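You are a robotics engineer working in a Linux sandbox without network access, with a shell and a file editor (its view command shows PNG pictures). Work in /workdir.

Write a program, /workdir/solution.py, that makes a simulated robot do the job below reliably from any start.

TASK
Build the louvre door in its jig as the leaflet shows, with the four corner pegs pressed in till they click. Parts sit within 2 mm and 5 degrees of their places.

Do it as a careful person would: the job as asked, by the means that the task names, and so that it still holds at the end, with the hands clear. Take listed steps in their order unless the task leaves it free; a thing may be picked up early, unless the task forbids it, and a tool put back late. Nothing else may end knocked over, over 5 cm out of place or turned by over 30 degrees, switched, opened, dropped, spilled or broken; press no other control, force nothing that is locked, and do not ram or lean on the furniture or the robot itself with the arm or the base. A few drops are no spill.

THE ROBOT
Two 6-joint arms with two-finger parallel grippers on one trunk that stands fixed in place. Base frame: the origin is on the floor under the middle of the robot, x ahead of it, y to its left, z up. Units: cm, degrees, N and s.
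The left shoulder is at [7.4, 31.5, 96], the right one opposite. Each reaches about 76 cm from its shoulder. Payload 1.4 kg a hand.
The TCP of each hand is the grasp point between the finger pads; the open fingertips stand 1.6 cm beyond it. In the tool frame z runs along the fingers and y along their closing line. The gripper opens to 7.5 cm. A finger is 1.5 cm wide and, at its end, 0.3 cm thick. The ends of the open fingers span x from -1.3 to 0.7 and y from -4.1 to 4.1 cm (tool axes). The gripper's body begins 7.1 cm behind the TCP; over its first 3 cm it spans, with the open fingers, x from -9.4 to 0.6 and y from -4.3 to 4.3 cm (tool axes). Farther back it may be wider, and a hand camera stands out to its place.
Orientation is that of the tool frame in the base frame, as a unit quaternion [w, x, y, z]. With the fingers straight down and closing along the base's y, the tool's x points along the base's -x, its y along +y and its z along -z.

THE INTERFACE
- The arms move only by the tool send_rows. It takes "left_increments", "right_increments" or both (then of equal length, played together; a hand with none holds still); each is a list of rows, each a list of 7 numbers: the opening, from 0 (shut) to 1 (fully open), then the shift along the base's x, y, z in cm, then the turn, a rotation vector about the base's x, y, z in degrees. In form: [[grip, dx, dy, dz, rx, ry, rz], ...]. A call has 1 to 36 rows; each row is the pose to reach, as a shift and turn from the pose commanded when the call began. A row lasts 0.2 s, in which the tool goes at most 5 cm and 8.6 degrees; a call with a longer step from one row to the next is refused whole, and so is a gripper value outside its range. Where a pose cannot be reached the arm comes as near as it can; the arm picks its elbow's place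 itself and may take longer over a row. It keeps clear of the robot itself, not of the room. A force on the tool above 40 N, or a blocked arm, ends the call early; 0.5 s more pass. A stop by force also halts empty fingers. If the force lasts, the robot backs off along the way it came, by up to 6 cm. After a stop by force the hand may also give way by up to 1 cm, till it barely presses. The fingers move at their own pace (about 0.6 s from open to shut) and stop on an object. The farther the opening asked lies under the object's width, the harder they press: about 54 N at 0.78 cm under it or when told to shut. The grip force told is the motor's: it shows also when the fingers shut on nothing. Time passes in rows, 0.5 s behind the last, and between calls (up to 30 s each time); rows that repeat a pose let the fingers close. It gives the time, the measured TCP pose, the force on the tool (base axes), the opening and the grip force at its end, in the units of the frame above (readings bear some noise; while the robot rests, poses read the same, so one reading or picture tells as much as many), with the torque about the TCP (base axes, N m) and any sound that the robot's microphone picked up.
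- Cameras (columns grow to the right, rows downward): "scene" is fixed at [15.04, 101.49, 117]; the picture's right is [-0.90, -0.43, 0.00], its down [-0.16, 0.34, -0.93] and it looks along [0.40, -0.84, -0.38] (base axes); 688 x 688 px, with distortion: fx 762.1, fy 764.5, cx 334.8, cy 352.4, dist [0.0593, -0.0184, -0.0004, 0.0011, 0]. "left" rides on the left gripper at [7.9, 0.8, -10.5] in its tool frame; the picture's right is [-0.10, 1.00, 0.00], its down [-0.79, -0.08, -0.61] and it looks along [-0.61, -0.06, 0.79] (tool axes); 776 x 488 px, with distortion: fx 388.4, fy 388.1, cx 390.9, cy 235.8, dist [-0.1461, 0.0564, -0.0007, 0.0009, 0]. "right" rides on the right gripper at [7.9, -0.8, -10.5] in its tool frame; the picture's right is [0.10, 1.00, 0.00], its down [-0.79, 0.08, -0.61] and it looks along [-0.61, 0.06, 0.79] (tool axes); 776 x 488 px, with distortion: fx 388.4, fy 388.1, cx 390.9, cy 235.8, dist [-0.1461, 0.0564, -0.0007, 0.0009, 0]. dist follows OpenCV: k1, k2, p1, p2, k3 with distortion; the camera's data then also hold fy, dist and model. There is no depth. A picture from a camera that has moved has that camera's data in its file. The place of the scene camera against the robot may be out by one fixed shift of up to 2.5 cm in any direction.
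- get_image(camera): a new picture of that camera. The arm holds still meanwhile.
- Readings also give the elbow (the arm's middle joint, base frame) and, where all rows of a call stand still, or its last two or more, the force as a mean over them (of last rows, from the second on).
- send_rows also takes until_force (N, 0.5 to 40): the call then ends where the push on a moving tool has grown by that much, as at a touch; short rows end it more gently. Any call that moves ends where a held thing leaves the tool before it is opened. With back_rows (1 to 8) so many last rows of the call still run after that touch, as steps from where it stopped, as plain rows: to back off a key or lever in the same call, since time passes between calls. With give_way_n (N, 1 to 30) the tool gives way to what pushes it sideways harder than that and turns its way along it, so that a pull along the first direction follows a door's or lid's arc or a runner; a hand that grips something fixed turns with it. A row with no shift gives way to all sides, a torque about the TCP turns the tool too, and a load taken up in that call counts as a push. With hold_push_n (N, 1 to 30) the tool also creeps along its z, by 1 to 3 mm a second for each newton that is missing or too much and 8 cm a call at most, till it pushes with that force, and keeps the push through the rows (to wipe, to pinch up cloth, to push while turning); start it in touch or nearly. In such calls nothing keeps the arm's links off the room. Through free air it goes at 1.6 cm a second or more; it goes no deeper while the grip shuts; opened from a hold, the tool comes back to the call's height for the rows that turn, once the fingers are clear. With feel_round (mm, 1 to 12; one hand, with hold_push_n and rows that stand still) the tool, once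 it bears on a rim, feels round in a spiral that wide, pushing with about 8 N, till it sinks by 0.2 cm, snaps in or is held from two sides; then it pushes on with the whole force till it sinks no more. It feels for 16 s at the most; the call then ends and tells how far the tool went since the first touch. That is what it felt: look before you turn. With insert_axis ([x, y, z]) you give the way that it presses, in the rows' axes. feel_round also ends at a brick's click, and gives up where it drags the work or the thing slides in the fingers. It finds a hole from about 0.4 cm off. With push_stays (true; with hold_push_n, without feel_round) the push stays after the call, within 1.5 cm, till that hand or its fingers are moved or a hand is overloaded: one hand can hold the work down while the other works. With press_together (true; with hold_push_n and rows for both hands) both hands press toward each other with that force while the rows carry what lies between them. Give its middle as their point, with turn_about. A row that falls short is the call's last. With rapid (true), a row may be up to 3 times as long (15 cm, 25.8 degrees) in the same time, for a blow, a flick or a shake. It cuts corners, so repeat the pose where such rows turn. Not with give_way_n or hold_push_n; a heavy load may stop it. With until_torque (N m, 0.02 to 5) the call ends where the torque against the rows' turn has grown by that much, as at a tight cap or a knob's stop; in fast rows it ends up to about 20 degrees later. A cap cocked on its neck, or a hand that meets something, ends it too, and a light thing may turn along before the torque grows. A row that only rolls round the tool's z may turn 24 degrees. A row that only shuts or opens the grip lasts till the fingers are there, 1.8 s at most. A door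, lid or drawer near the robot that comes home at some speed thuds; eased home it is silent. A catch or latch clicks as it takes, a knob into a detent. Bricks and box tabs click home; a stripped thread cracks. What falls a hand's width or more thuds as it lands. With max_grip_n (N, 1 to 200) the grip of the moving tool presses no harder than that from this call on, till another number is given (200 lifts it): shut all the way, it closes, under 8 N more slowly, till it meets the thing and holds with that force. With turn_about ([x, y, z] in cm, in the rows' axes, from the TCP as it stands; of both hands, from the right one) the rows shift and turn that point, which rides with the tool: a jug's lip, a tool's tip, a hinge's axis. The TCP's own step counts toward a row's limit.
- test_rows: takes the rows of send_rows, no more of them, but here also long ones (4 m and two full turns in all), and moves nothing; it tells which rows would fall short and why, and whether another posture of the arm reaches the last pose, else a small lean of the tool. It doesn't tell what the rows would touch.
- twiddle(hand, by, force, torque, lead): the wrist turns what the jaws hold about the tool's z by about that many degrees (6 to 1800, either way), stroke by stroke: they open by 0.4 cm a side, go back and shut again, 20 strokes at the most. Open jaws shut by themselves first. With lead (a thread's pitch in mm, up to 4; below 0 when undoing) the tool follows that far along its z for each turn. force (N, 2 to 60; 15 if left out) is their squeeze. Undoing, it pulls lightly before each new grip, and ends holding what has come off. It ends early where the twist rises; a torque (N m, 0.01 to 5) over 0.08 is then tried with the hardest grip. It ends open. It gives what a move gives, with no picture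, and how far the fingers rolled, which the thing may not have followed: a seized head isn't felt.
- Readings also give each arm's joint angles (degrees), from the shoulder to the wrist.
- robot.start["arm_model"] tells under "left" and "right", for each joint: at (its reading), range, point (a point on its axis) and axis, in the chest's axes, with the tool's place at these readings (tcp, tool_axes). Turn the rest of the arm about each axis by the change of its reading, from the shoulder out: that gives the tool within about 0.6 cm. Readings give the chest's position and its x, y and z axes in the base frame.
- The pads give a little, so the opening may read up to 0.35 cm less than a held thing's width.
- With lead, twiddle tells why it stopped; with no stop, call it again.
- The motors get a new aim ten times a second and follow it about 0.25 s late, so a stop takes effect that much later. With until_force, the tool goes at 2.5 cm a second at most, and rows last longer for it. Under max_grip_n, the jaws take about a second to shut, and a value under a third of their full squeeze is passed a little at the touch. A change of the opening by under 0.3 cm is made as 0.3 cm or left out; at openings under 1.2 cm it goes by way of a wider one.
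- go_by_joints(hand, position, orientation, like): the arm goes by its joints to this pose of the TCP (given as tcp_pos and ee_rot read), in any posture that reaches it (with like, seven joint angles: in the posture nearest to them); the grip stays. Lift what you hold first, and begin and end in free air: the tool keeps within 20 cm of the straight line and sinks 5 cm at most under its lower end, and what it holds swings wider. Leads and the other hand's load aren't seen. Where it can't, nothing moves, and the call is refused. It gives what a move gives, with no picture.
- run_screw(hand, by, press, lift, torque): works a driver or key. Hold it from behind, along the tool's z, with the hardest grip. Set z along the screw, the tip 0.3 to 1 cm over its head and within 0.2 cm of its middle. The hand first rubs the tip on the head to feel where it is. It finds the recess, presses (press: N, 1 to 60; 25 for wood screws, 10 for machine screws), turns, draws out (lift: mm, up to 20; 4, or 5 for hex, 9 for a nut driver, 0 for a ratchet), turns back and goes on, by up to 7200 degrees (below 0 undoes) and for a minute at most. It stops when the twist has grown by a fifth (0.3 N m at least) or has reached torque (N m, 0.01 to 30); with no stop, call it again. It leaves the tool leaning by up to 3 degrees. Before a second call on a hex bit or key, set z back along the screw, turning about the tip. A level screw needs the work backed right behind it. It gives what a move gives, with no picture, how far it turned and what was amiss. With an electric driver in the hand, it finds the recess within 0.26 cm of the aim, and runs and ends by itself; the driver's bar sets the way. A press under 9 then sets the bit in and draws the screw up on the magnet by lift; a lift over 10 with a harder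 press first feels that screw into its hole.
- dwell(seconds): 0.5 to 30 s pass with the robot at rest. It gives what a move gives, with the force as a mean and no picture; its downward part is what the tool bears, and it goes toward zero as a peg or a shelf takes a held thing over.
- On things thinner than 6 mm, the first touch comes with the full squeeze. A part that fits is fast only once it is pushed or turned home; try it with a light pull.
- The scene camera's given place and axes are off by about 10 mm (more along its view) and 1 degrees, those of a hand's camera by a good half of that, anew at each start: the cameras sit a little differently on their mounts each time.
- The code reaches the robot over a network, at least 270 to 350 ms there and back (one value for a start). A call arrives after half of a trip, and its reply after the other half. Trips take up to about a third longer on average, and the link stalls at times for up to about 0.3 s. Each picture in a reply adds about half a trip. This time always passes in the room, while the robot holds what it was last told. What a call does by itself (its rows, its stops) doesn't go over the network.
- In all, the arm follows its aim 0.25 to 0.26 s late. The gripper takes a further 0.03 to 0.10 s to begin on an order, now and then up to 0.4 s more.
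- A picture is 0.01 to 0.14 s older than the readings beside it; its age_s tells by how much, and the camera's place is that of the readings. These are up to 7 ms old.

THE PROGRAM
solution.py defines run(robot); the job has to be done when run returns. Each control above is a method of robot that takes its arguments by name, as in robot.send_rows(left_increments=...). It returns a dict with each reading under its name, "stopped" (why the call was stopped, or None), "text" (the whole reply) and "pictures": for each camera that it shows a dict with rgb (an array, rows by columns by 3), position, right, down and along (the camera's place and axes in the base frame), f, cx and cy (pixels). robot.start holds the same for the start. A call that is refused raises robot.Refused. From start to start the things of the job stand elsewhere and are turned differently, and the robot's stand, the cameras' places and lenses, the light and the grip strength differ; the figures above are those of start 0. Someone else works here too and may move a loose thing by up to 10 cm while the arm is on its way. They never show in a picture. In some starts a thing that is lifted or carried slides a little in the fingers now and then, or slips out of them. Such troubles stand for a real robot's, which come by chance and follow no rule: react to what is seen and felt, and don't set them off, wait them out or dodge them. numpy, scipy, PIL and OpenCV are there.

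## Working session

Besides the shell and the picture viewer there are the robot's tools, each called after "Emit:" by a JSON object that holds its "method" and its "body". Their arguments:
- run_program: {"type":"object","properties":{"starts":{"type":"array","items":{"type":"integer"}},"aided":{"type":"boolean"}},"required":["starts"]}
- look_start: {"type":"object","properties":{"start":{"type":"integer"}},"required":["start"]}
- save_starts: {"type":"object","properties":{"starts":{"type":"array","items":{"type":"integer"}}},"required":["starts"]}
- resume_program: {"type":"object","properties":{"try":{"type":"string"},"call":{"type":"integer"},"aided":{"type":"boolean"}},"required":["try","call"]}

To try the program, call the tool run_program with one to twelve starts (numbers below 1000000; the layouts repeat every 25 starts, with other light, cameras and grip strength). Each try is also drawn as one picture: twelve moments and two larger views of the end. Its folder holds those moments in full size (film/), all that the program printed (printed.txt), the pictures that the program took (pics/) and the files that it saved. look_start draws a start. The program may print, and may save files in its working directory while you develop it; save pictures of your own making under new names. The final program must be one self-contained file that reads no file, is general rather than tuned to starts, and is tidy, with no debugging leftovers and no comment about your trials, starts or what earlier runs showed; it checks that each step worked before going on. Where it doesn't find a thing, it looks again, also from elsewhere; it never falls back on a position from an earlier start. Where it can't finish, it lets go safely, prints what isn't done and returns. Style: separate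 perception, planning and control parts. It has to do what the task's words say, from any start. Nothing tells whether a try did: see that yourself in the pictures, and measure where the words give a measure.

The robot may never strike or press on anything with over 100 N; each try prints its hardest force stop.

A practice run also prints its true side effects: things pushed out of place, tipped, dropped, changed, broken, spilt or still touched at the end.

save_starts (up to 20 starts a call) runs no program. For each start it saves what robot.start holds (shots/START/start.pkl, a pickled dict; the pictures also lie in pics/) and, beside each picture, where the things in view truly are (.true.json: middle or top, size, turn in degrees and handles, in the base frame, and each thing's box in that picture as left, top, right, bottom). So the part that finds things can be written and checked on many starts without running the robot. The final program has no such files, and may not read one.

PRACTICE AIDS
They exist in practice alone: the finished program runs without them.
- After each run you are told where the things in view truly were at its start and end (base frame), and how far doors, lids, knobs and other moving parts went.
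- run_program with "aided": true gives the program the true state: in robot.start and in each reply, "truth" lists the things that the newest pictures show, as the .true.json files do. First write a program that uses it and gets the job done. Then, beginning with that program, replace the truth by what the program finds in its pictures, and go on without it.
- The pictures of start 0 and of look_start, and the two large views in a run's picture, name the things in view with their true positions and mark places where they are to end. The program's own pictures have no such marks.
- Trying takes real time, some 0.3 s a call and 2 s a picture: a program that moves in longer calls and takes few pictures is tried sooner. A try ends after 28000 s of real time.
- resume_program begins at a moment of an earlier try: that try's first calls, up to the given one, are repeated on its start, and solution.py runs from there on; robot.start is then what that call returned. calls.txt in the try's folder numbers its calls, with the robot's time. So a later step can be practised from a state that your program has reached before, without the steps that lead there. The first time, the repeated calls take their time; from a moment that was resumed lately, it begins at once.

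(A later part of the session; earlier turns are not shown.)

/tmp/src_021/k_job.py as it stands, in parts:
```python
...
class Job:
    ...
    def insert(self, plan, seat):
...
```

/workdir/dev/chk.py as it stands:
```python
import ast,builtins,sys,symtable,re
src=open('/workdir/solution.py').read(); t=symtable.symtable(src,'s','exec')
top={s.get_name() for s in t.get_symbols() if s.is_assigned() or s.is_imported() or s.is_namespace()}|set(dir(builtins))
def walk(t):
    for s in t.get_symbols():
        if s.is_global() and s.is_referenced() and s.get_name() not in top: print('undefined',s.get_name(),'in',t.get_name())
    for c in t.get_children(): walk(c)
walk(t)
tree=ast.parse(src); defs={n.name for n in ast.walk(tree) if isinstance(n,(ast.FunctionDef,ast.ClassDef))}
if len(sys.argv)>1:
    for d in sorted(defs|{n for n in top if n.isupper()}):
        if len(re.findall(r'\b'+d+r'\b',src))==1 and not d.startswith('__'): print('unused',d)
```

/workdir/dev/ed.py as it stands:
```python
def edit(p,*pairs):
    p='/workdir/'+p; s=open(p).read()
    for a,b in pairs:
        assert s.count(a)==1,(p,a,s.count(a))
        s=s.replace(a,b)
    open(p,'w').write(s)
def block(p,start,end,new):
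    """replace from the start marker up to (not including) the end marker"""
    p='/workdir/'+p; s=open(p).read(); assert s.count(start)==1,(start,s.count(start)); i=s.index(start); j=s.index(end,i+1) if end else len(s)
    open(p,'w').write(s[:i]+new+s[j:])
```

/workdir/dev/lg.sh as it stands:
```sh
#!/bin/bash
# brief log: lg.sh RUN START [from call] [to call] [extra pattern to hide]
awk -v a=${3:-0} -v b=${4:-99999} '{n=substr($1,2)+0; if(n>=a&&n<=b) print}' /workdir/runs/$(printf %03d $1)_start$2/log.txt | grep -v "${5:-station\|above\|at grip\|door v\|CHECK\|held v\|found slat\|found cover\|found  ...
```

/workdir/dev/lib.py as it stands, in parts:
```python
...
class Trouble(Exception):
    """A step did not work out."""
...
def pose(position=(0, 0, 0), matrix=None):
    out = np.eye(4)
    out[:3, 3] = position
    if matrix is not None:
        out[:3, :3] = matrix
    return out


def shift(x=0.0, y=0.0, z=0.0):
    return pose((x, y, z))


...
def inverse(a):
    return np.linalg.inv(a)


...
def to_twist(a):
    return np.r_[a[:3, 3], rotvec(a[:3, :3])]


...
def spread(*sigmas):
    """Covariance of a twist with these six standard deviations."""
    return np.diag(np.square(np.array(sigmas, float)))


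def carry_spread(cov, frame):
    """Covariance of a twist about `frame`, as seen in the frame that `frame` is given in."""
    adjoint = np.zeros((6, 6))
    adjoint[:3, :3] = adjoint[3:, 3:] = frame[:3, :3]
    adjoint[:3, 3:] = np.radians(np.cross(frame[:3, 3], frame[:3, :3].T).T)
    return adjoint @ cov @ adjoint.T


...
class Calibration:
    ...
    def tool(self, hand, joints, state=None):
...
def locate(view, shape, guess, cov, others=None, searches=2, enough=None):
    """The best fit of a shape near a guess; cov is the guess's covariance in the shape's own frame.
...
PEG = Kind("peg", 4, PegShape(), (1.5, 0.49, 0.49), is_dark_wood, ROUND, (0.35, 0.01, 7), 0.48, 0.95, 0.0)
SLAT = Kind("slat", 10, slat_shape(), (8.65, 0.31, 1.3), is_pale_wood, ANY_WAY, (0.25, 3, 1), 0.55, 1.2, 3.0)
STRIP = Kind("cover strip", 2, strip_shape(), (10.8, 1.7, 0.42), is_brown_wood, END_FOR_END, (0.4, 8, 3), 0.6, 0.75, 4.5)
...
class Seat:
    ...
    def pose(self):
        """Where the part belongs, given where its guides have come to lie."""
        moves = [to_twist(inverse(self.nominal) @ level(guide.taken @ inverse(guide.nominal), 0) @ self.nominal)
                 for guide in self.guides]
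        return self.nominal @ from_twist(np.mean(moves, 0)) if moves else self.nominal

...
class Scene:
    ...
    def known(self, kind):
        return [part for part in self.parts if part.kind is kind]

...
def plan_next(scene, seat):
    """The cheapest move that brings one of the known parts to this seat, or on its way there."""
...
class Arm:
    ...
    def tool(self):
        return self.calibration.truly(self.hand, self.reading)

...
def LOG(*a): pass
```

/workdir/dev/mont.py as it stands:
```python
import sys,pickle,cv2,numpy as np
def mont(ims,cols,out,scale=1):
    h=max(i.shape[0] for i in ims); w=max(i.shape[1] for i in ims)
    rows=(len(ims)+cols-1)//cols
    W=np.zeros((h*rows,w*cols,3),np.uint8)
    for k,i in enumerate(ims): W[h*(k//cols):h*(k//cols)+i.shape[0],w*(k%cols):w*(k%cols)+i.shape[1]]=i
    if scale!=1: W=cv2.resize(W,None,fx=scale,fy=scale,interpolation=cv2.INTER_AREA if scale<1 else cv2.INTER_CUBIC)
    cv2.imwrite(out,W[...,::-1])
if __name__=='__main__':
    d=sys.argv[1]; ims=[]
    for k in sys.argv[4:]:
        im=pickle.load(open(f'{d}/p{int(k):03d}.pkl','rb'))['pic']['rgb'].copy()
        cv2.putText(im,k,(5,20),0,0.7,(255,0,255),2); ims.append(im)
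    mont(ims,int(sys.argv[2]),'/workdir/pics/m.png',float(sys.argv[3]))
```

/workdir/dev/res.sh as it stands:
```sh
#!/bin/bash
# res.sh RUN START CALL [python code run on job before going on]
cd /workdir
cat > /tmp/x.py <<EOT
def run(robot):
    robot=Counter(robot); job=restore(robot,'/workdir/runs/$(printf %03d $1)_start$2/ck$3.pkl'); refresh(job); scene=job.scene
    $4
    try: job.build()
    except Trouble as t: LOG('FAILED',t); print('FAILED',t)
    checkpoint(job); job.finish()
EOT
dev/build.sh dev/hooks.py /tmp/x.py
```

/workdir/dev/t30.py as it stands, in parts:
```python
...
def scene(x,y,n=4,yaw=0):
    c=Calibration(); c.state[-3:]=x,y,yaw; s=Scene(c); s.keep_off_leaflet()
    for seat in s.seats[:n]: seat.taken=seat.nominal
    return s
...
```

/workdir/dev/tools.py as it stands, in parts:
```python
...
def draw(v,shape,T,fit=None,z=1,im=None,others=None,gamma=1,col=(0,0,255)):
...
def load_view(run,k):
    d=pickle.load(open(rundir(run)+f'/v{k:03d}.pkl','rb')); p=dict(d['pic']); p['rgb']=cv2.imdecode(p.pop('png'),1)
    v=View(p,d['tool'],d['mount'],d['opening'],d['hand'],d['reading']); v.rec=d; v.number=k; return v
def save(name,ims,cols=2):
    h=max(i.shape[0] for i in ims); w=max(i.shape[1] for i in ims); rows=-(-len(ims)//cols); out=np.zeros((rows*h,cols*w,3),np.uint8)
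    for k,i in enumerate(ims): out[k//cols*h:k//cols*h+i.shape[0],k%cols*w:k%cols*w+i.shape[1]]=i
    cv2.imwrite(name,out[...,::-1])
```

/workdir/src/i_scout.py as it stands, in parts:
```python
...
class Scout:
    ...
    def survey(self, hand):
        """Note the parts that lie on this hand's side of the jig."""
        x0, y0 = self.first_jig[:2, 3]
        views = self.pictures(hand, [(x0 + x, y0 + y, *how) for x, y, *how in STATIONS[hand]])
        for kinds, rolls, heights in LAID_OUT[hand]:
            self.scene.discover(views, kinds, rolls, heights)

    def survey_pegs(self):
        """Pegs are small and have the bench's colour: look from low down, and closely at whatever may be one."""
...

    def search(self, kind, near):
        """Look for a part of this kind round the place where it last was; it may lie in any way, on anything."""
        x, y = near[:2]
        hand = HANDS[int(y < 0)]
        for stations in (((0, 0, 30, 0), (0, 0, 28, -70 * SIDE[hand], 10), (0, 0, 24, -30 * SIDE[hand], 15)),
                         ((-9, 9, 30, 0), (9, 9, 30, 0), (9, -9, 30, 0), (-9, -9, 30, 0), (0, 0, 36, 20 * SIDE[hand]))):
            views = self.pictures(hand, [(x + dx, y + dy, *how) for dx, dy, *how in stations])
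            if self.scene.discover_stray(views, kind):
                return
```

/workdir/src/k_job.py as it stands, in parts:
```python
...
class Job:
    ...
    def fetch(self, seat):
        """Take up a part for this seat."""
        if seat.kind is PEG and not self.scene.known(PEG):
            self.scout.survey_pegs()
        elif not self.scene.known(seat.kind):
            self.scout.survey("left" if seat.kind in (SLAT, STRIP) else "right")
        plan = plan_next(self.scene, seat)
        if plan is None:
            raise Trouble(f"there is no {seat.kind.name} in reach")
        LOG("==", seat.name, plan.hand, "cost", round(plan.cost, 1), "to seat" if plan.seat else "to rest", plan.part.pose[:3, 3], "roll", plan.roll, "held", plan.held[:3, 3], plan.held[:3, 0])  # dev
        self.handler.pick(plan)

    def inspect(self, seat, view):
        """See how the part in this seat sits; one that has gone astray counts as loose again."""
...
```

```bash
cd /workdir && python3 - <<'E'
import sys; sys.path.insert(0,'dev')
from ed import *
block('src/k_job.py','''        if seat.kind is PEG and not self.scene.known(PEG):''','''        LOG("==", seat.name''','''        plan = plan_next(self.scene, seat)
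        if plan is None:
            self.scout.survey_anew(seat.kind)
            plan = plan_next(self.scene, seat)
        if plan is None:
            raise Trouble(f"there is no {seat.kind.name} in reach")
''')
edit('src/i_scout.py',('''    def search(self, kind, near):''','''    def survey_anew(self, kind):
        """Forget where the loose parts of this kind were seen, and look for them again."""
        self.scene.parts = [part for part in self.scene.parts if part.kind is not kind]
        if kind is PEG:
            self.survey_pegs()
        else:
            self.survey("left" if kind in (SLAT, STRIP) else "right")

    def search(self, kind, near):'''))
E
dev/res.sh 22 45 170 "[s.note(s.taken) for s in scene.seats[:4]]; scene.parts=[p for p in scene.parts if p.kind is not PEG]"; python3 dev/chk.py
```

```text
(no output)
```

Emit:
{"method": "resume_program", "body": {"try": "022_start45", "call": 170, "aided": true}}

```text
start 45: the program ran to its end; ended at 1377 s after 589 calls; force stops 0; side effects: lv slat7 is still touched; picture: runs/027_start45/film.png
truly, at the start (base frame, cm): louvre jig middle [37.5, 9.0, 75.8], turned -90.0 degrees; left slotted stile middle [37.0, -11.1, 76.3], turned -88.0 degrees; lapped rail middle [37.4, -24.1, 76.3], turned 2.0 degrees; cover strip middle [38.7, 54.8, 76.0], turned -91.0 degrees; right slotted stile middle [37.2, -17.5, 76.3], turned -88.0 degrees; lapped rail middle [37.6, -30.5, 76.3], turned 2.0 degrees; cover strip middle [38.6, 49.0, 76.0], turned -91.0 degrees; louvre slat middle [24.3, 37.4, 76.4], turned -91.0 degrees; louvre slat middle [27.4, 37.3, 76.4], turned -91.0 degrees; louvre slat middle [30.5, 37.3, 76.4], turned -91.0 degrees; louvre slat middle [33.6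, 37.2, 76.4], turned -91.0 degrees; louvre slat middle [36.7, 37.1, 76.4], turned -91.0 degrees; louvre slat middle [39.8, 37.0, 76.4], turned -91.0 degrees; louvre slat middle [42.9, 37.0, 76.4], turned -91.0 degrees; louvre slat middle [46.0, 36.9, 76.4], turned -91.0 degrees; louvre slat middle [49.1, 36.8, 76.4], turned -91.0 degrees
truly, at the end (base frame, cm): louvre jig middle [37.5, 9.0, 75.8], turned -90.0 degrees; left slotted stile middle [37.5, 18.7, 78.0], turned -90.0 degrees; lapped rail middle [24.8, 9.0, 78.0], turned 90.0 degrees; cover strip middle [38.7, 54.8, 76.0], turned -91.0 degrees; right slotted stile middle [37.5, -0.7, 78.0], turned -90.0 degrees; lapped rail middle [50.2, 9.0, 78.0], turned -90.0 degrees; cover strip middle [38.5, 49.0, 76.0], turned -91.0 degrees; louvre slat middle [46.5, 8.9, 78.2], turned 90.0 degrees; louvre slat middle [44.5, 8.9, 78.2], turned 90.0 degrees; louvre slat middle [42.5, 9.0, 78.2], turned 90.0 degrees; louvre slat middle [40.5, 8.9, 78.2], turned 90.0 degrees; louvre slat middle [38.5, 8.9, 78.2], turned 90.0 degrees; louvre slat middle [36.5, 8.9, 78.2], turned 90.0 degrees; louvre slat middle [34.5, 8.9, 78.2], turned 90.0 degrees; louvre slat middle [29.0, 48.9, 95.3], turned -159.0 degrees; louvre slat middle [49.1, 36.8, 76.4], turned -91.0 degrees
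FAILED the slat 8 does not go in
```

```bash
cd /workdir && dev/lg.sh 27 45 0 99999 'station\|above\|at grip\|door v\|CHECK\|held v\|   press' | head -150
```

```text
[194] peg? [ 53.22 -30.4 75.6 ] 0.88 4 137 -> [ 53.16 -30.32 76.16] 0.81 2 [10, 11]
[198] peg? [ 24.55 -34.02 75.24] 0.75 4 68 -> [ 24.41 -34.14 76.01] 0.88 2 [12, 13]
[202] peg? [ 38.15 -42.05 74.53] 0.68 4 67 -> [ 38.24 -42.17 74.77] 0.72 2 [14, 15]
[206] peg? [ 21.63 -41.88 75.01] 0.7 1 17 -> [ 21.65 -41.96 75.3 ] 0.66 2 [16, 17]
[206] found peg [ 24.41 -34.14 76.01] yaw 5 tilt 1 share 0.88
[206] found peg [ 53.16 -30.32 76.16] yaw 16 tilt 1 share 0.81
[206] found peg [ 38.24 -42.17 74.77] yaw 172 tilt 3 share 0.72
[206] found peg [ 21.65 -41.96 75.3 ] yaw 149 tilt 2 share 0.66
[206] == far left peg right cost 7.4 to rest [ 21.65 -41.96 75.3 ] roll 0 held [0.38 0. 1.58] [0. 1. 0.]
[208] part v18 (19, 0.5, ([-0.02, -0.01, -0.09, -0.03, -0.07, -0.01]))
[223] laid v22 (38, 1.0, ([-0.21, -0.02, 0.19, -0. , -0.37, 0.97]))
[223] found peg [31.29 8.94 77.36] yaw 91 tilt 20 share 0.94
[223] == far left peg left cost 3.5 to seat [31.29 8.94 77.36] roll 0 held [-0.34 -0. 1.89] [ 0.71 -0. -0.71]
[226] part v23 (54, 0.9, ([ 0. , -0.03, 0.15, 0.02, 0.12, -0.01]))
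[256] RESULT far left peg v28 (23, 0.74, ([ 0.5 , 0.02, -0.03, -0.03, -0.04, -0.04]), (-0.33))
[269] NOTE 269 heard snap
[272] RESULT far left peg v30 (29, 0.83, ([ 1.57, 0.01, -0.06, -0.03, -0.71, -0.04]), (-0.29))
[272] == far right peg right cost 8.6 to rest [ 24.41 -34.14 76.01] roll 0 held [0.03 0. 1.22] [-1. -0. -0.09]
[275] part v31 (32, 0.82, ([-0.16, 0.02, -0.04, 0.01, 0.11, 0.01]))
[289] laid v35 (39, 1.0, ([ 0.1 , 0.04, 0.12, -0. , -0.1 , -0.6 ]))
[289] found peg [31.48 5.63 77.36] yaw 89 tilt 0 share 0.97
[289] == far right peg right cost 3.7 to seat [31.48 5.63 77.36] roll 0 held [-0.34 -0. 1.89] [-0.71 -0. 0.71]
[291] part v36 (19, 0.73, ([ 0.02, 0.01, 0.08, -0.01, -0.03, 0. ]))
[311] RESULT far right peg v39 (24, 0.77, ([ 0.66, -0. , -0.05, -0.04, -0.54, 0.53]), (-0.28))
[322] NOTE 322 heard snap
[325] RESULT far right peg v41 (28, 0.82, ([ 1.63, -0.02, -0.03, -0.04, -0.23, 0.76]), (-0.27))
[325] == near left peg right cost 8.4 to rest [ 53.16 -30.32 76.16] roll 0 held [0.39 0. 1.38] [-0. -1. -0.]
[327] part v42 (31, 0.82, ([ 0.11, -0.12, 0.03, -0.09, -0.04, 0.02]))
[341] laid v46 (38, 1.0, ([ 0.09, 0.13, 0.17, -0. , 0.04, -0.03]))
[341] found peg [31.42 9.11 77.33] yaw -90 tilt 10 share 0.94
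[341] == near left peg left cost 3.6 to seat [31.42 9.11 77.33] roll 0 held [-0.34 0. 1.89] [-0.71 -0. 0.71]
[344] part v47 (53, 0.88, ([ 0.01, -0.06, 0.21, -0.04, -0.13, -0.02]))
[363] RESULT near left peg v50 (24, 0.77, ([ 0.51, -0.01, -0.04, -0.07, 0.42, 0.32]), (-0.32))
[373] NOTE 373 heard snap
[376] RESULT near left peg v52 (28, 0.8, ([ 1.72, 0.01, -0.07, -0.07, 0.06, 0.11]), (-0.33))
[376] == near right peg right cost 9.3 to rest [ 38.24 -42.17 74.77] roll 0 held [0.03 0. 1.2 ] [ 1. -0. 0.09]
[379] part v53 (26, 0.67, ([ 0.12, -0.04, 0.01, -0.03, -0.02, -0.04]))
[393] laid v57 (37, 0.95, ([-0.02, -0.02, 0.1 , 0. , 0.07, -0.38]))
[393] found peg [31.43 5.59 77.38] yaw -91 tilt 0 share 0.93
[393] == near right peg right cost 3.4 to seat [31.43 5.59 77.38] roll 0 held [-0.34 0. 1.89] [ 0.71 -0. -0.71]
[395] part v58 (19, 0.79, ([-0.02, 0. , 0.07, 0.01, 0.02, -0.01]))
[414] RESULT near right peg v61 (25, 0.81, ([ 0.53, 0.02, -0.02, 0.01, 0.43, -0.35]), (-0.31))
[429] NOTE 429 heard snap
[432] RESULT near right peg v63 (27, 0.82, ([ 1.77, -0.01, -0.03, 0.01, 0.63, 0.11]), (-0.31))
[432] == slat 1 left cost 0.3 to seat [24.63 37.73 76.48] roll 0 held [-3. 0. 1.5] [-1. -0. -0.09]
[435] part v64 (95, 0.92, ([-0.08, 0.17, 0.01, -0.04, -0.03, 0.16]))
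[453] RESULT slat 1 v67 (83, 1.0, ([ 0.09, 0.05, 0.02, 0.7 , -0.03, 0.01]), (0.01))
[453] == slat 2 left cost 0.3 to seat [27.7 37.64 76.49] roll 0 held [-3. 0. 1.5] [-1. -0. -0.09]
[456] part v68 (96, 0.93, ([-0.05, 0.19, 0.01, -0.08, -0.03, 0.25]))
[475] RESULT slat 2 v71 (84, 0.99, ([-0.03, 0.04, 0.11, 1. , 0.08, 0. ]), (0.13))
[475] == slat 3 left cost 0.3 to seat [30.82 37.56 76.56] roll 0 held [-3. -0. 1.5] [-1. -0. -0.09]
[478] part v72 (96, 0.93, ([-0.06, 0.21, -0.01, -0.07, 0.01, 0.27]))
[497] RESULT slat 3 v75 (80, 0.99, ([-0.02, 0.03, 0.04, 0.72, -0.11, 0.08]), (0.04))
[497] == slat 4 left cost 0.3 to seat [33.87 37.41 76.55] roll 0 held [-3. 0. 1.5] [-1. -0. -0.09]
[500] part v76 (91, 0.89, ([ 0. , 0.21, -0.05, -0.11, 0.01, 0.25]))
[519] RESULT slat 4 v79 (83, 0.95, ([-0.03, 0.02, 0.02, 0.76, -0.2 , 0.02]), (0.03))
[519] == slat 5 left cost 0.3 to seat [36.96 37.36 76.57] roll 0 held [-3. -0. 1.5] [-1. 0. -0.09]
[522] part v80 (97, 0.94, ([-0.07, 0.18, -0.01, -0.01, 0.05, 0.25]))
[540] RESULT slat 5 v83 (75, 0.95, ([ 0.07, 0.01, 0.03, 0.43, -0.04, 0.05]), (0.03))
[540] == slat 6 left cost 0.3 to seat [40.05 37.27 76.55] roll 0 held [-3. 0. 1.5] [-1. -0. -0.09]
[543] part v84 (96, 0.93, ([-0.03, 0.18, -0.04, -0.03, 0.06, 0.24]))
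[563] RESULT slat 6 v87 (77, 0.96, ([ 0.07, 0.01, 0.02, 0.67, -0.02, 0. ]), (0.02))
[563] == slat 7 left cost 0.3 to seat [43.21 37.09 76.48] roll 0 held [-3. -0. 1.5] [-1. -0. -0.09]
[566] part v88 (101, 0.98, ([ 0.01, 0.2 , -0.02, 0.01, 0.01, 0.24]))
[584] RESULT slat 7 v91 (71, 0.96, ([-0.01, 0. , 0.02, 0.42, -0.05, -0.01]), (0.02))
[584] == slat 8 left cost 0.3 to seat [46.25 37.04 76.59] roll 0 held [-3. 0. 1.5] [-1. 0. -0.09]
[587] part v92 (93, 0.9, ([-0.23, 0.15, 0.09, -0.02, 0. , 0.08]))
[626] TROUBLE the slat 8 does not go in
[660] TROUBLE the slat 8 does not go in
[695] TROUBLE the slat 8 does not go in
[727] TROUBLE the slat 8 does not go in
[758] TROUBLE the slat 8 does not go in
[758] FAILED the slat 8 does not go in
```

View /workdir/runs/027_start45/film.png

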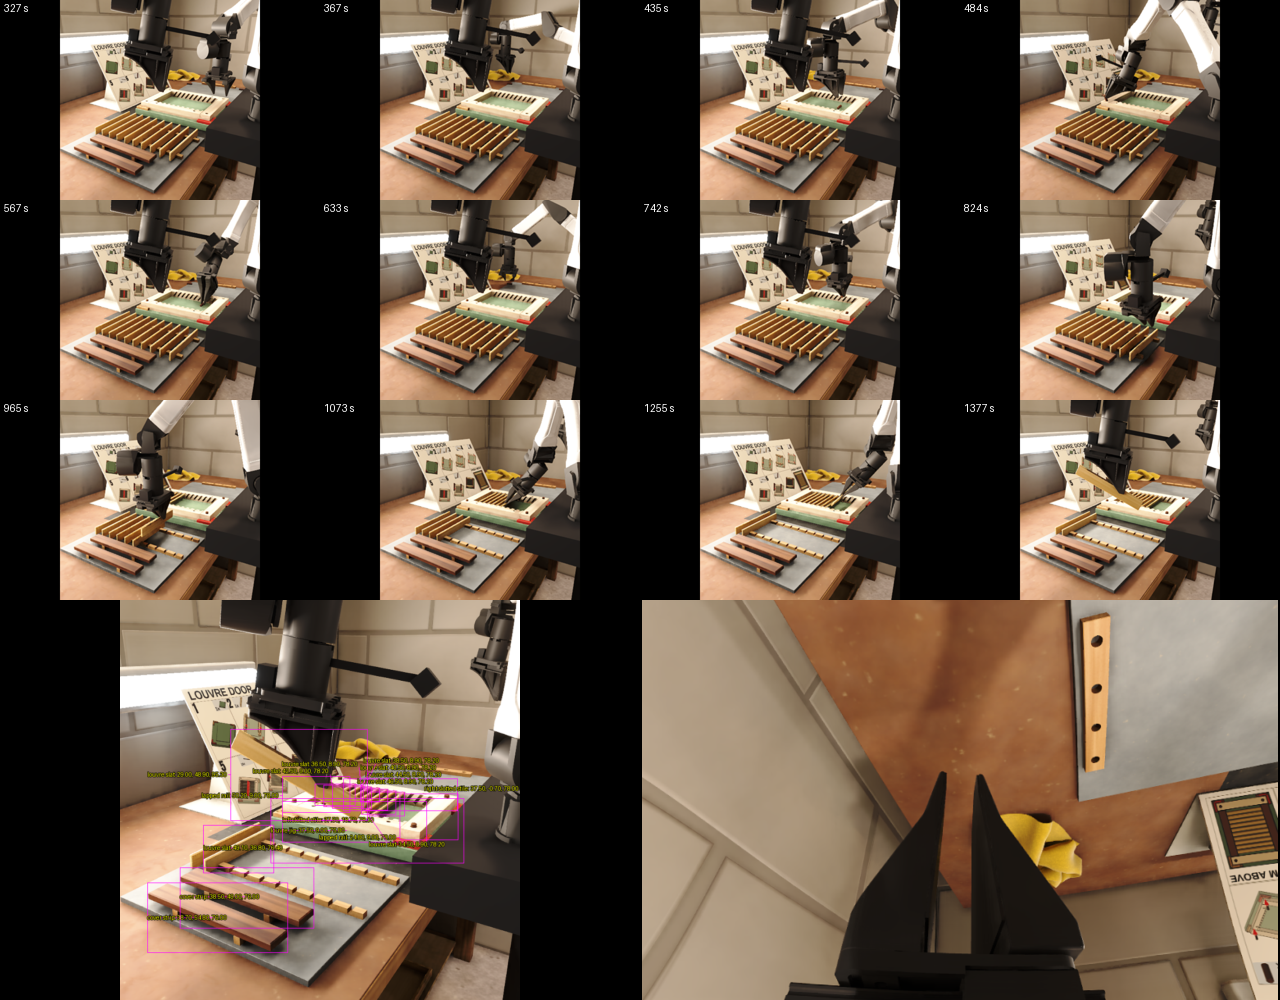

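```bash
cd /workdir && dev/lg.sh 27 45 563 665 'CHECK' | head -90; dev/lg.sh 27 45 256 272 'CHECK'; cat dev/t39.py
```

```text
[563] door v87 n=561 s=0.89 [ 0.01 0.02 -0.04 0.14 0.1 0.07]
[563] RESULT slat 6 v87 (77, 0.96, ([ 0.07, 0.01, 0.02, 0.67, -0.02, 0. ]), (0.02))
[563] == slat 7 left cost 0.3 to seat [43.21 37.09 76.48] roll 0 held [-3. -0. 1.5] [-1. -0. -0.09]
[566] part v88 (101, 0.98, ([ 0.01, 0.2 , -0.02, 0.01, 0.01, 0.24]))
[568] at grip [-0.07 -0.05 0.02 -0.49 -0.12 0.11]
[571] held v89 n=26 s=0.87 [-0.23 -0.01 0.13 0.04 -1.88 0.11] 
[574] held v90 n=21 s=0.70 [ 0. 0. -0. 0.01 -0.01 -0.01] 
[574] door v90 n=555 s=0.89 [ 0.01 0.01 -0.04 0.17 0.08 -0.01]
[575] above [-0.17 0.03 3.97 -0.08 4.13 -0.01]
[576] station [-0.13 -0.11 2.7 -0.38 3.94 -0.17]
[577] station [ 0.38 -0.16 2.72 -0.32 4.39 0.23]
[578] station [ 0.16 -0.09 1.67 -0.23 0.71 0.25]
[579] station [ 0.11 -0.14 1.04 -0.56 0.02 0.19]
[580] station [ 0.3 -0.2 -0.18 -0.52 -0.33 0.08]
[584] door v91 n=619 s=0.89 [ 0.05 0.01 -0.02 0.14 0.06 0.14]
[584] RESULT slat 7 v91 (71, 0.96, ([-0.01, 0. , 0.02, 0.42, -0.05, -0.01]), (0.02))
[584] == slat 8 left cost 0.3 to seat [46.25 37.04 76.59] roll 0 held [-3. 0. 1.5] [-1. 0. -0.09]
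[587] part v92 (93, 0.9, ([-0.23, 0.15, 0.09, -0.02, 0. , 0.08]))
[589] at grip [-0.07 -0.04 -0.11 0.01 -0. 0.17]
[592] held v93 n=30 s=0.91 [-0.39 -0.02 0.04 -0.42 -1.2 0.02] 
[595] held v94 n=20 s=0.61 [ 0.01 0.01 -0. 0.03 -0.01 -0.02] 
[595] door v94 n=603 s=0.89 [ 0.03 0.01 -0.05 0.14 0.02 0.08]
[596] above [-0.15 0.02 3.98 0.08 3.96 -0.26]
[597] station [-0.16 -0.02 2.75 -0.28 3.96 0.07]
[598] station [ 0.01 -0.07 2.77 -0.01 5.2 0.39]
[599] station [ 0.05 -0.49 1.96 -1.31 0.97 0.54]
[600] station [ 0.1 -0.51 1.26 -1.19 -0.12 0.53]
[601] station [ 0.1 -0.69 0.31 -1.45 -0.67 -0.65]
[605] held v96 n=26 s=0.87 [ 0.22 -0.01 -0.01 -0.4 -0.94 -0.62] SLID
[605] door v96 n=637 s=0.92 [ 0.03 0.02 -0.05 0.12 0.06 0.08]
[607] above [-0.27 0.02 3.96 0.16 4.23 -0.25]
[608] station [-0.34 -0.14 2.76 -0.07 4.35 -0.06]
[609] station [ 0.21 -0.25 2.83 -0.46 4.73 0.22]
[610] station [ 0.31 -0.21 1.8 -0.15 0.34 -0.11]
[611] station [-0.09 -0.13 1.06 -0.01 -0.02 -0.31]
[612] station [-0.11 -0.58 0.4 -0.89 -0.36 -0.95]
[616] held v98 n=25 s=0.81 [ 0.09 0. 0. -0.01 -0.07 -0.01] 
[616] door v98 n=632 s=0.91 [ 0.02 0.04 -0.06 0.15 0.08 0.06]
[618] above [-0.22 -0.04 4.04 0.02 4.05 -0.07]
[619] station [-0.24 0.1 2.69 -0.22 3.9 -0.04]
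[620] station [ 0.06 -0.31 2.76 -0.26 4.87 0.51]
[621] station [ 0.37 -0.14 1.76 -0.24 0.27 -0.32]
[622] station [ 0.06 -0.15 1.05 -0.29 -0.26 -0.57]
[623] station [ 0.02 -0.21 0.63 -0.44 -0.57 -0.76]
[626] TROUBLE the slat 8 does not go in
[628] held v100 n=19 s=0.61 [ 0. -0. 0. -0.01 0.01 -0. ] 
[628] door v100 n=629 s=0.90 [ 0.08 0.06 -0.06 0.19 0.06 0.13]
[629] above [-0.23 0.01 4.03 -0.04 3.95 -0.34]
[630] station [-0.23 0.05 2.67 -0.21 3.82 -0.13]
[631] station [ 0.09 -0.24 2.73 -0.29 4.77 0.5 ]
[632] station [ 0.43 -0.21 1.74 -0.24 0.16 -0.26]
[633] station [ 0.01 -0.19 1.02 -0.38 -0.3 -0.49]
[634] station [ 0.02 -0.25 0.68 -0.54 -0.45 -0.62]
[638] held v102 n=25 s=0.81 [ 0.05 -0. 0.01 -0.01 -0.09 -0. ] 
[638] door v102 n=625 s=0.91 [ 0.03 0.04 -0.03 0.14 0.09 0.06]
[640] above [-0.16 -0.05 3.92 0.1 3.95 -0.08]
[641] station [-0.33 0.02 2.79 -0.19 4.08 0.12]
[642] station [ 0.06 -0.23 2.82 -0.49 4.7 0.39]
[643] station [ 0.34 -0.19 1.79 -0.38 0.31 -0.29]
[644] station [-0.06 -0.17 1.11 -0.35 -0. -0.39]
[645] station [-0.07 -0.25 0.62 -0.57 -0.19 -0.71]
[649] held v104 n=25 s=0.81 [-0.02 -0. 0.01 -0.01 -0.08 -0. ] 
[649] door v104 n=626 s=0.90 [-0.03 0.01 -0.05 0.1 0.1 -0.03]
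[652] above [-0.28 -0.01 3.97 0.03 3.95 0.23]
[653] station [-0.36 -0.05 2.77 -0.09 3.99 -0.1 ]
[654] station [ 0.13 -0.25 2.75 -0.46 4.54 0.14]
[655] station [ 0.36 -0.18 1.8 -0.28 -0. -0.24]
[656] station [-0.07 -0.16 1.1 -0.44 -0.01 -0.34]
[657] station [-0.1 -0.24 0.65 -0.59 -0.27 -0.68]
[660] TROUBLE the slat 8 does not go in
[662] held v106 n=26 s=0.84 [ 0.02 -0. 0.01 -0.01 -0.11 -0. ] 
[662] door v106 n=655 s=0.92 [-0.01 -0.01 -0.05 0.1 0.06 0.09]
[665] above [-0.19 0.03 3.96 0.19 3.73 -0.06]
[256] door v28 n=132 s=0.87 [ 0.16 -0.09 -0.01 0.19 -0. -0.04]
[256] RESULT far left peg v28 (23, 0.74, ([ 0.5 , 0.02, -0.03, -0.03, -0.04, -0.04]), (-0.33))
[258] door v29 n=201 s=0.79 [ 0. -0.22 0.01 0. -0.22 0.25]
[263] press 3.3 [-0.17 0.07 -0.12] [5.0, 0.0, 0.4]
[264] press 1.0 [-0.15 0.07 -0.28] [-0.7, 0.7, 1.8]
[265] press 3.4 [-0.22 0.1 -0.52] [0.2, 0.5, 4.6]
[266] press 5.2 [-0.23 0.06 -0.58] [1.0, -0.3, 6.9]
[267] press 8.2 [-0.25 0.15 -0.77] [-1.8, 0.0, 6.7]
[268] press 10.3 [-0.26 0.07 -0.96] [-3.0, -0.2, 10.5]
[269] NOTE 269 heard snap
[269] press 12.5 [-0.22 0.17 -1.19] [1.0, -0.6, 11.6]
[272] door v30 n=202 s=0.79 [ 0.02 -0.01 0.02 -0. -0.19 -0.01]
[272] RESULT far left peg v30 (29, 0.83, ([ 1.57, 0.01, -0.06, -0.03, -0.71, -0.04]), (-0.29))
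[272] == far right peg right cost 8.6 to rest [ 24.41 -34.14 76.01] roll 0 held [0.03 0. 1.22] [-1. -0. -0.09]
from tools import *
ims=[]
for a in sys.argv[1:]:
    r,s,k=map(int,a.split(':')); i=load_view((r,s),k).rgb.copy(); cv2.putText(i,a,(5,20),0,.7,(255,0,255),2); ims.append(i)
save('/tmp/a.png',ims,2)
```

```bash
cd /workdir && python3 dev/t39.py 27:45:91 27:45:94 27:45:95 27:45:97; sed -n 595,602p runs/027_start45/calls.txt | cut -c1-300; cat dev/tools.py dev/t34.py
```

```text
595 1147.5 s get_image
596 1149.5 s send_rows
597 1151.1 s send_rows
598 1152.3 s send_rows
599 1154.1 s send_rows
600 1155.5 s send_rows
601 1157.3 s send_rows
602 1157.6 s get_image
import sys,pickle,glob,json,time
sys.path.insert(0,'/workdir/dev')
from lib import *
import lib
from mont import mont
np.set_printoptions(precision=2,suppress=True,linewidth=200)
def q2R(q): return Rotation.from_quat([q[1],q[2],q[3],q[0]]).as_matrix()
def start(s): return pickle.load(open(f'/workdir/shots/{s}/start.pkl','rb'))
def given_mount(st,h): return inverse(pose(st[h+'_tcp_pos'],q2R(st[h+'_ee_rot'])))@picture_pose(st['pictures'][h])
def draw(v,shape,T,fit=None,z=1,im=None,others=None,gamma=1,col=(0,0,255)):
    if im is None:
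        im=v.rgb if gamma==1 else (255*(v.rgb/255.)**gamma).astype(np.uint8)
        im=cv2.resize(im,None,fx=z,fy=z,interpolation=cv2.INTER_CUBIC)
    seen,pts,px,al=visible_edges(v,shape,T,others)
    hit=dict(zip(fit.seen,fit.hits)) if fit is not None else None
    for i,p,t,fr in zip(seen,(px+.5)*z-.5,al*max(2,z),v.free[v.indices(px)]):
        if not fr: continue
        c=col if hit is None or hit.get(i,False) else (255,0,255)
        cv2.line(im,tuple(((p-t)*16).astype(int)),tuple(((p+t)*16).astype(int)),c,1,cv2.LINE_AA,4)
    return im
def fit_params(items,P,keys,reach=3,iters=6,verbose=True):
    """items: dicts with view, build(P), pose, guess, cov, others."""
    for it in range(iters):
        H=np.eye(len(keys))*2.;b=np.zeros(len(keys))
        for d in items:
            v=d['view'];S=d['build'](P)
            f=refine_pose(v,S,d['pose'],d['guess'],d['cov'],d.get('others'),(reach,)); d['pose']=T=f.pose; d['fit']=f
            seen,pts,px,al=visible_edges(v,S,T,d.get('others')); k=v.free[v.indices(px)]; seen,pts,px,al=seen[k],pts[k],px[k],al[k]
            if len(seen)<6: continue
            n,off,st=edge_peaks(v,px,al,reach); ap=np.sqrt(st)*np.exp(-.5*(off/(reach*.5))**2); j=ap.argmax(1); r=np.arange(len(j)); e=off[r,j]
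            w=(ap[r,j]>1e-3)/(1+(e/(reach/3))**2)**2
            eye=(inverse(T)@v.camera)[:3,3]
            Jp=np.stack([((v.pixels(apply(T@from_twist(s),pts))-px)*n).sum(1) for s in np.eye(6)*.01],1)/.01
            Jm=np.stack([((v.pixels(apply(T,d['build']({**P,k:P[k]+.01}).edges(eye)[0][seen]))-px)*n).sum(1) for k in keys],1)/.01
            K0=np.linalg.inv(d['cov']); A=Jp.T@(Jp*w[:,None])+K0; B=Jp.T@(Jm*w[:,None]); K=np.linalg.solve(A,B)
            H+=Jm.T@(Jm*w[:,None])-B.T@K; b+=Jm.T@(w*e)-K.T@(Jp.T@(w*e)-K0@to_twist(inverse(d['guess'])@T))
        for k,x in zip(keys,np.linalg.solve(H,b)): P[k]+=float(x)
    if verbose: print({k:round(P[k],3) for k in keys},'share',np.mean([d['fit'].share for d in items]).round(2))

def fit_groups(groups,P,keys,reach=3,iters=6,prior=2.):
    """groups: dicts with pose, guess, cov, looks=[(view, build, others)]"""
    n=len(keys)
    for it in range(iters):
        H=np.eye(n)*prior;b=np.zeros(n);back=[];res=[]
        for g in groups:
            T=g['pose'];K0=np.linalg.inv(g['cov']);A=K0.copy();B=np.zeros((6,n));a=-K0@to_twist(inverse(g['guess'])@T)
            for v,build,others in g['looks']:
                S=build(P); seen,pts,px,al=visible_edges(v,S,T,others); k=v.free[v.indices(px)]; seen,pts,px,al=seen[k],pts[k],px[k],al[k]
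                if len(seen)<6: continue
                nn,off,st=edge_peaks(v,px,al,reach); ap=np.sqrt(st)*np.exp(-.5*(off/(reach*.5))**2); j=ap.argmax(1); r=np.arange(len(j)); e=off[r,j]
                ok=ap[r,j]>1e-3; w=ok/(1+(e/(reach/3))**2)**2; res.append(np.where(ok,e,9))
                eye=(inverse(T)@v.camera)[:3,3]
                Jp=np.stack([((v.pixels(apply(T@from_twist(s),pts))-px)*nn).sum(1) for s in np.eye(6)*.01],1)/.01
                Jm=np.stack([((v.pixels(apply(T,build({**P,k:P[k]+.01}).edges(eye)[0][seen]))-px)*nn).sum(1) for k in keys],1)/.01 if n else np.zeros((len(e),0))
                A+=Jp.T@(Jp*w[:,None]);B+=Jp.T@(Jm*w[:,None]);a+=Jp.T@(w*e);H+=Jm.T@(Jm*w[:,None]);b+=Jm.T@(w*e)
            K=np.linalg.solve(A,B);H-=B.T@K;b-=K.T@a;back.append((np.linalg.solve(A,a),K))
        d=np.linalg.solve(H,b)
        for k,x in zip(keys,d): P[k]+=float(x)
        for g,(x,K) in zip(groups,back): g['pose']=g['pose']@from_twist(x-K@d)
    e=np.concatenate(res); sd=np.sqrt(np.diag(np.linalg.inv(H)))
    print(' '.join(f'{k}={P[k]:.3f}({s:.2f})' for k,s in zip(keys,sd)),'share',np.mean(np.abs(e)<1.3).round(2),'rms',np.sqrt(np.mean(e[np.abs(e)<1.3]**2)).round(2))
def rec(run,k): return pickle.load(open(glob.glob(f'/workdir/runs/{run:03d}_*')[0]+f'/p{k:03d}.pkl','rb'))
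def read_tool(r):
    h=r['cam']; return pose(r['read'][h+'_tcp_pos'],q2R(r['read'][h+'_ee_rot']))
def true_mount(s,h):
    st=start(s); X=given_mount(st,h); c=carry_spread(spread(.3,.3,.8,.35,.35,.35),X)
    f=locate(View(st['pictures'][h],np.eye(4),X),finger_shape(h,st[h+'_gripper_width']),np.eye(4),c,searches=4)
    return inverse(f.pose)@X
def run_views(run,s,ks):
    M={h:true_mount(s,h) for h in HANDS}; out={}
    for k in ks:
        r=rec(run,k); h=r['cam']; out[k]=View(r['pic'],picture_pose(r['pic'])@inverse(given_mount(start(s),h)),M[h],r['read'][h+'_gripper_width'])
    return out
def truth(s):
    th={}
    for c in ['scene','right','left']:
        for t in json.load(open(f'/workdir/shots/{s}/pics/000_{c}.true.json'))['things']: th[(t['name'],tuple(t['centre']))]=t
    return [t for k,t in sorted(th.items())]
def true_pose(t): return pose((*t['centre'][:2],t['foot_top_z'][0]),rot(z=t['yaw']+(90 if t['size'][1]>t['size'][0] else 0)))
def crop(v,box,z,gamma=1):
    x0,y0,x1,y1=box; return cv2.resize((255*(v.rgb[y0:y1,x0:x1]/255.)**gamma).astype(np.uint8),None,fx=z,fy=z,interpolation=cv2.INTER_CUBIC)
def rundir(run): return glob.glob(f"/workdir/runs/{run:03d}_*")[0] if isinstance(run,int) else f"/workdir/runs/{run[0]:03d}_start{run[1]}"
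def load_view(run,k):
    d=pickle.load(open(rundir(run)+f'/v{k:03d}.pkl','rb')); p=dict(d['pic']); p['rgb']=cv2.imdecode(p.pop('png'),1)
    v=View(p,d['tool'],d['mount'],d['opening'],d['hand'],d['reading']); v.rec=d; v.number=k; return v
def save(name,ims,cols=2):
    h=max(i.shape[0] for i in ims); w=max(i.shape[1] for i in ims); rows=-(-len(ims)//cols); out=np.zeros((rows*h,cols*w,3),np.uint8)
    for k,i in enumerate(ims): out[k//cols*h:k//cols*h+i.shape[0],k%cols*w:k%cols*w+i.shape[1]]=i
    cv2.imwrite(name,out[...,::-1])
from tools import *
import lib
exec(open('/workdir/dev/hooks.py').read().split("VIEWS=[0]")[0],lib.__dict__)
src=open('/workdir/dev/hooks.py').read(); exec('KINDS='+src.split('KINDS=')[1],lib.__dict__)
class R: pass
def job_of(run,s,ck=None):
    d=f'/workdir/runs/{run:03d}_start{s}'
    if ck is None: ck=max(int(p.split('ck')[-1][:-4]) for p in glob.glob(d+'/ck*.pkl'))
    return lib.restore(R(),f'{d}/ck{ck}.pkl')
def show(p): return p and f"{p.hand} {p.cost:.1f} {not p.seat and p.target[:2,3]} roll {p.roll} {p.held[:3,3]} {p.held[:3,0]}"
if __name__=='__main__':
  for s in (45,46,38):
    j=job_of(22,s); sc=j.scene
    for seat in sc.seats[:4]:
        if seat.taken is not None: seat.note(seat.taken)
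    print(s,'jig',sc.jig[:3,3],heading(sc.jig))
    for seat in sc.steps[2]: seat.taken=None
    for p in sc.known(PEG):
        print('  peg',p.pose[:3,3],p.pose[:3,0],round(p.share,2))
        for seat in sc.steps[2]:
            print('     ',seat.name,show(plan_to_seat(sc,p,seat)),'|',show(plan_to_rest(sc,p,seat)))
```

View /tmp/a.png

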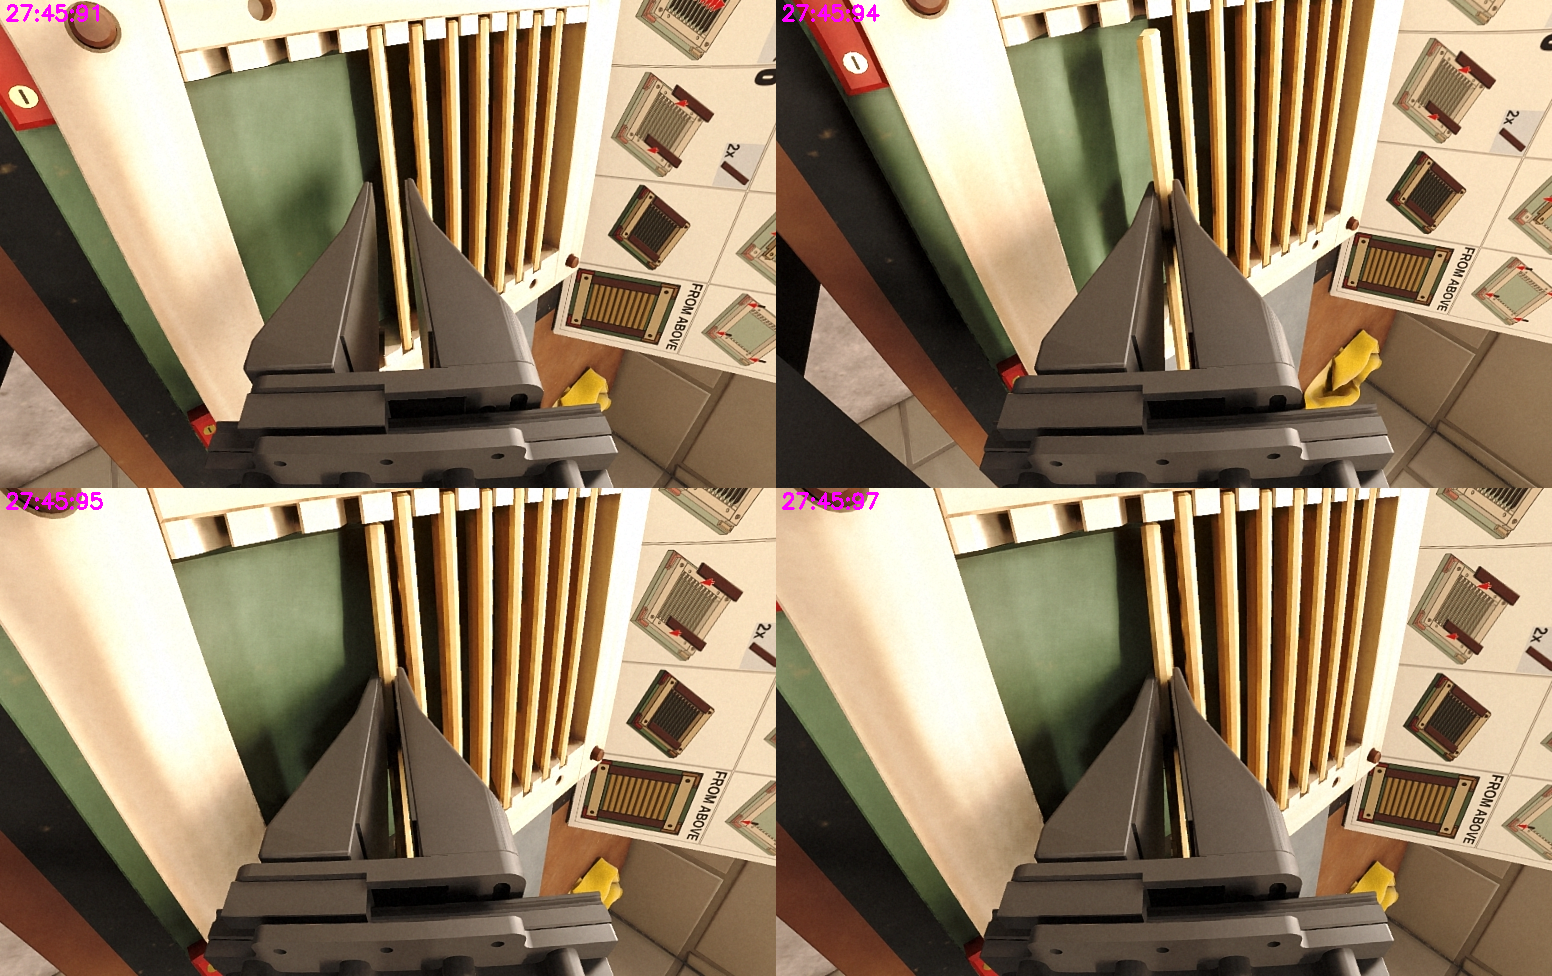

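```bash
cd /workdir && cat > dev/t44.py <<'E'
from t34 import *
run=(27,45); ims=[]
held=pose((-3,0,1.5),np.array([[-1,0,-.087],[0,-1,0],[-.087,0,1]]).T); u,_,w=np.linalg.svd(held[:3,:3]); held[:3,:3]=u@w
for k in (89,90,93,94,95,96,98,100):
    v=load_view(run,k)
    f=locate(v,SLAT.shape,v.tool@held,carry_spread(spread(.8,.04,.4,.7,5,.7),inverse(held)@shift(z=1.)),searches=6)
    print(k,f.count,round(f.share,2),to_twist(inverse(held)@inverse(v.tool)@f.pose),np.sqrt(np.diag(f.cov)))
    im=draw(v,SLAT.shape,f.pose,f,z=3); ims.append(im[0:1150,950:1400])
save('/tmp/a.png',ims[2:6],4)
E
python3 dev/t44.py
```

```text
89 33 0.94 [-0.7   0.01 -0.03  0.02  0.28 -0.1 ] [0.01 0.03 0.25 0.4  0.49 0.26]
90 27 0.79 [-0.67 -0.   -0.06  0.    0.32 -0.09] [0.01 0.03 0.28 0.46 0.54 0.29]
93 31 0.94 [-0.47  0.01  0.04 -0.43  1.33 -0.05] [0.01 0.03 0.26 0.49 0.52 0.3 ]
94 23 0.77 [-0.02 -0.01 -0.15  0.    3.15 -0.11] [0.01 0.04 0.3  0.47 0.58 0.35]
95 27 0.9 [ 0.16  0.01  0.1  -0.61  3.75  0.29] [0.01 0.04 0.3  0.52 0.59 0.37]
96 26 0.87 [-0.24  0.02  0.01 -0.58  2.15  0.71] [0.01 0.04 0.29 0.47 0.57 0.34]
98 26 0.87 [-0.13  0.02 -0.02 -0.57  2.69  0.7 ] [0.01 0.04 0.3  0.47 0.56 0.34]
100 27 0.82 [-0.57  0.02  0.11 -0.55  0.78  0.75] [0.01 0.03 0.29 0.48 0.58 0.33]
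```

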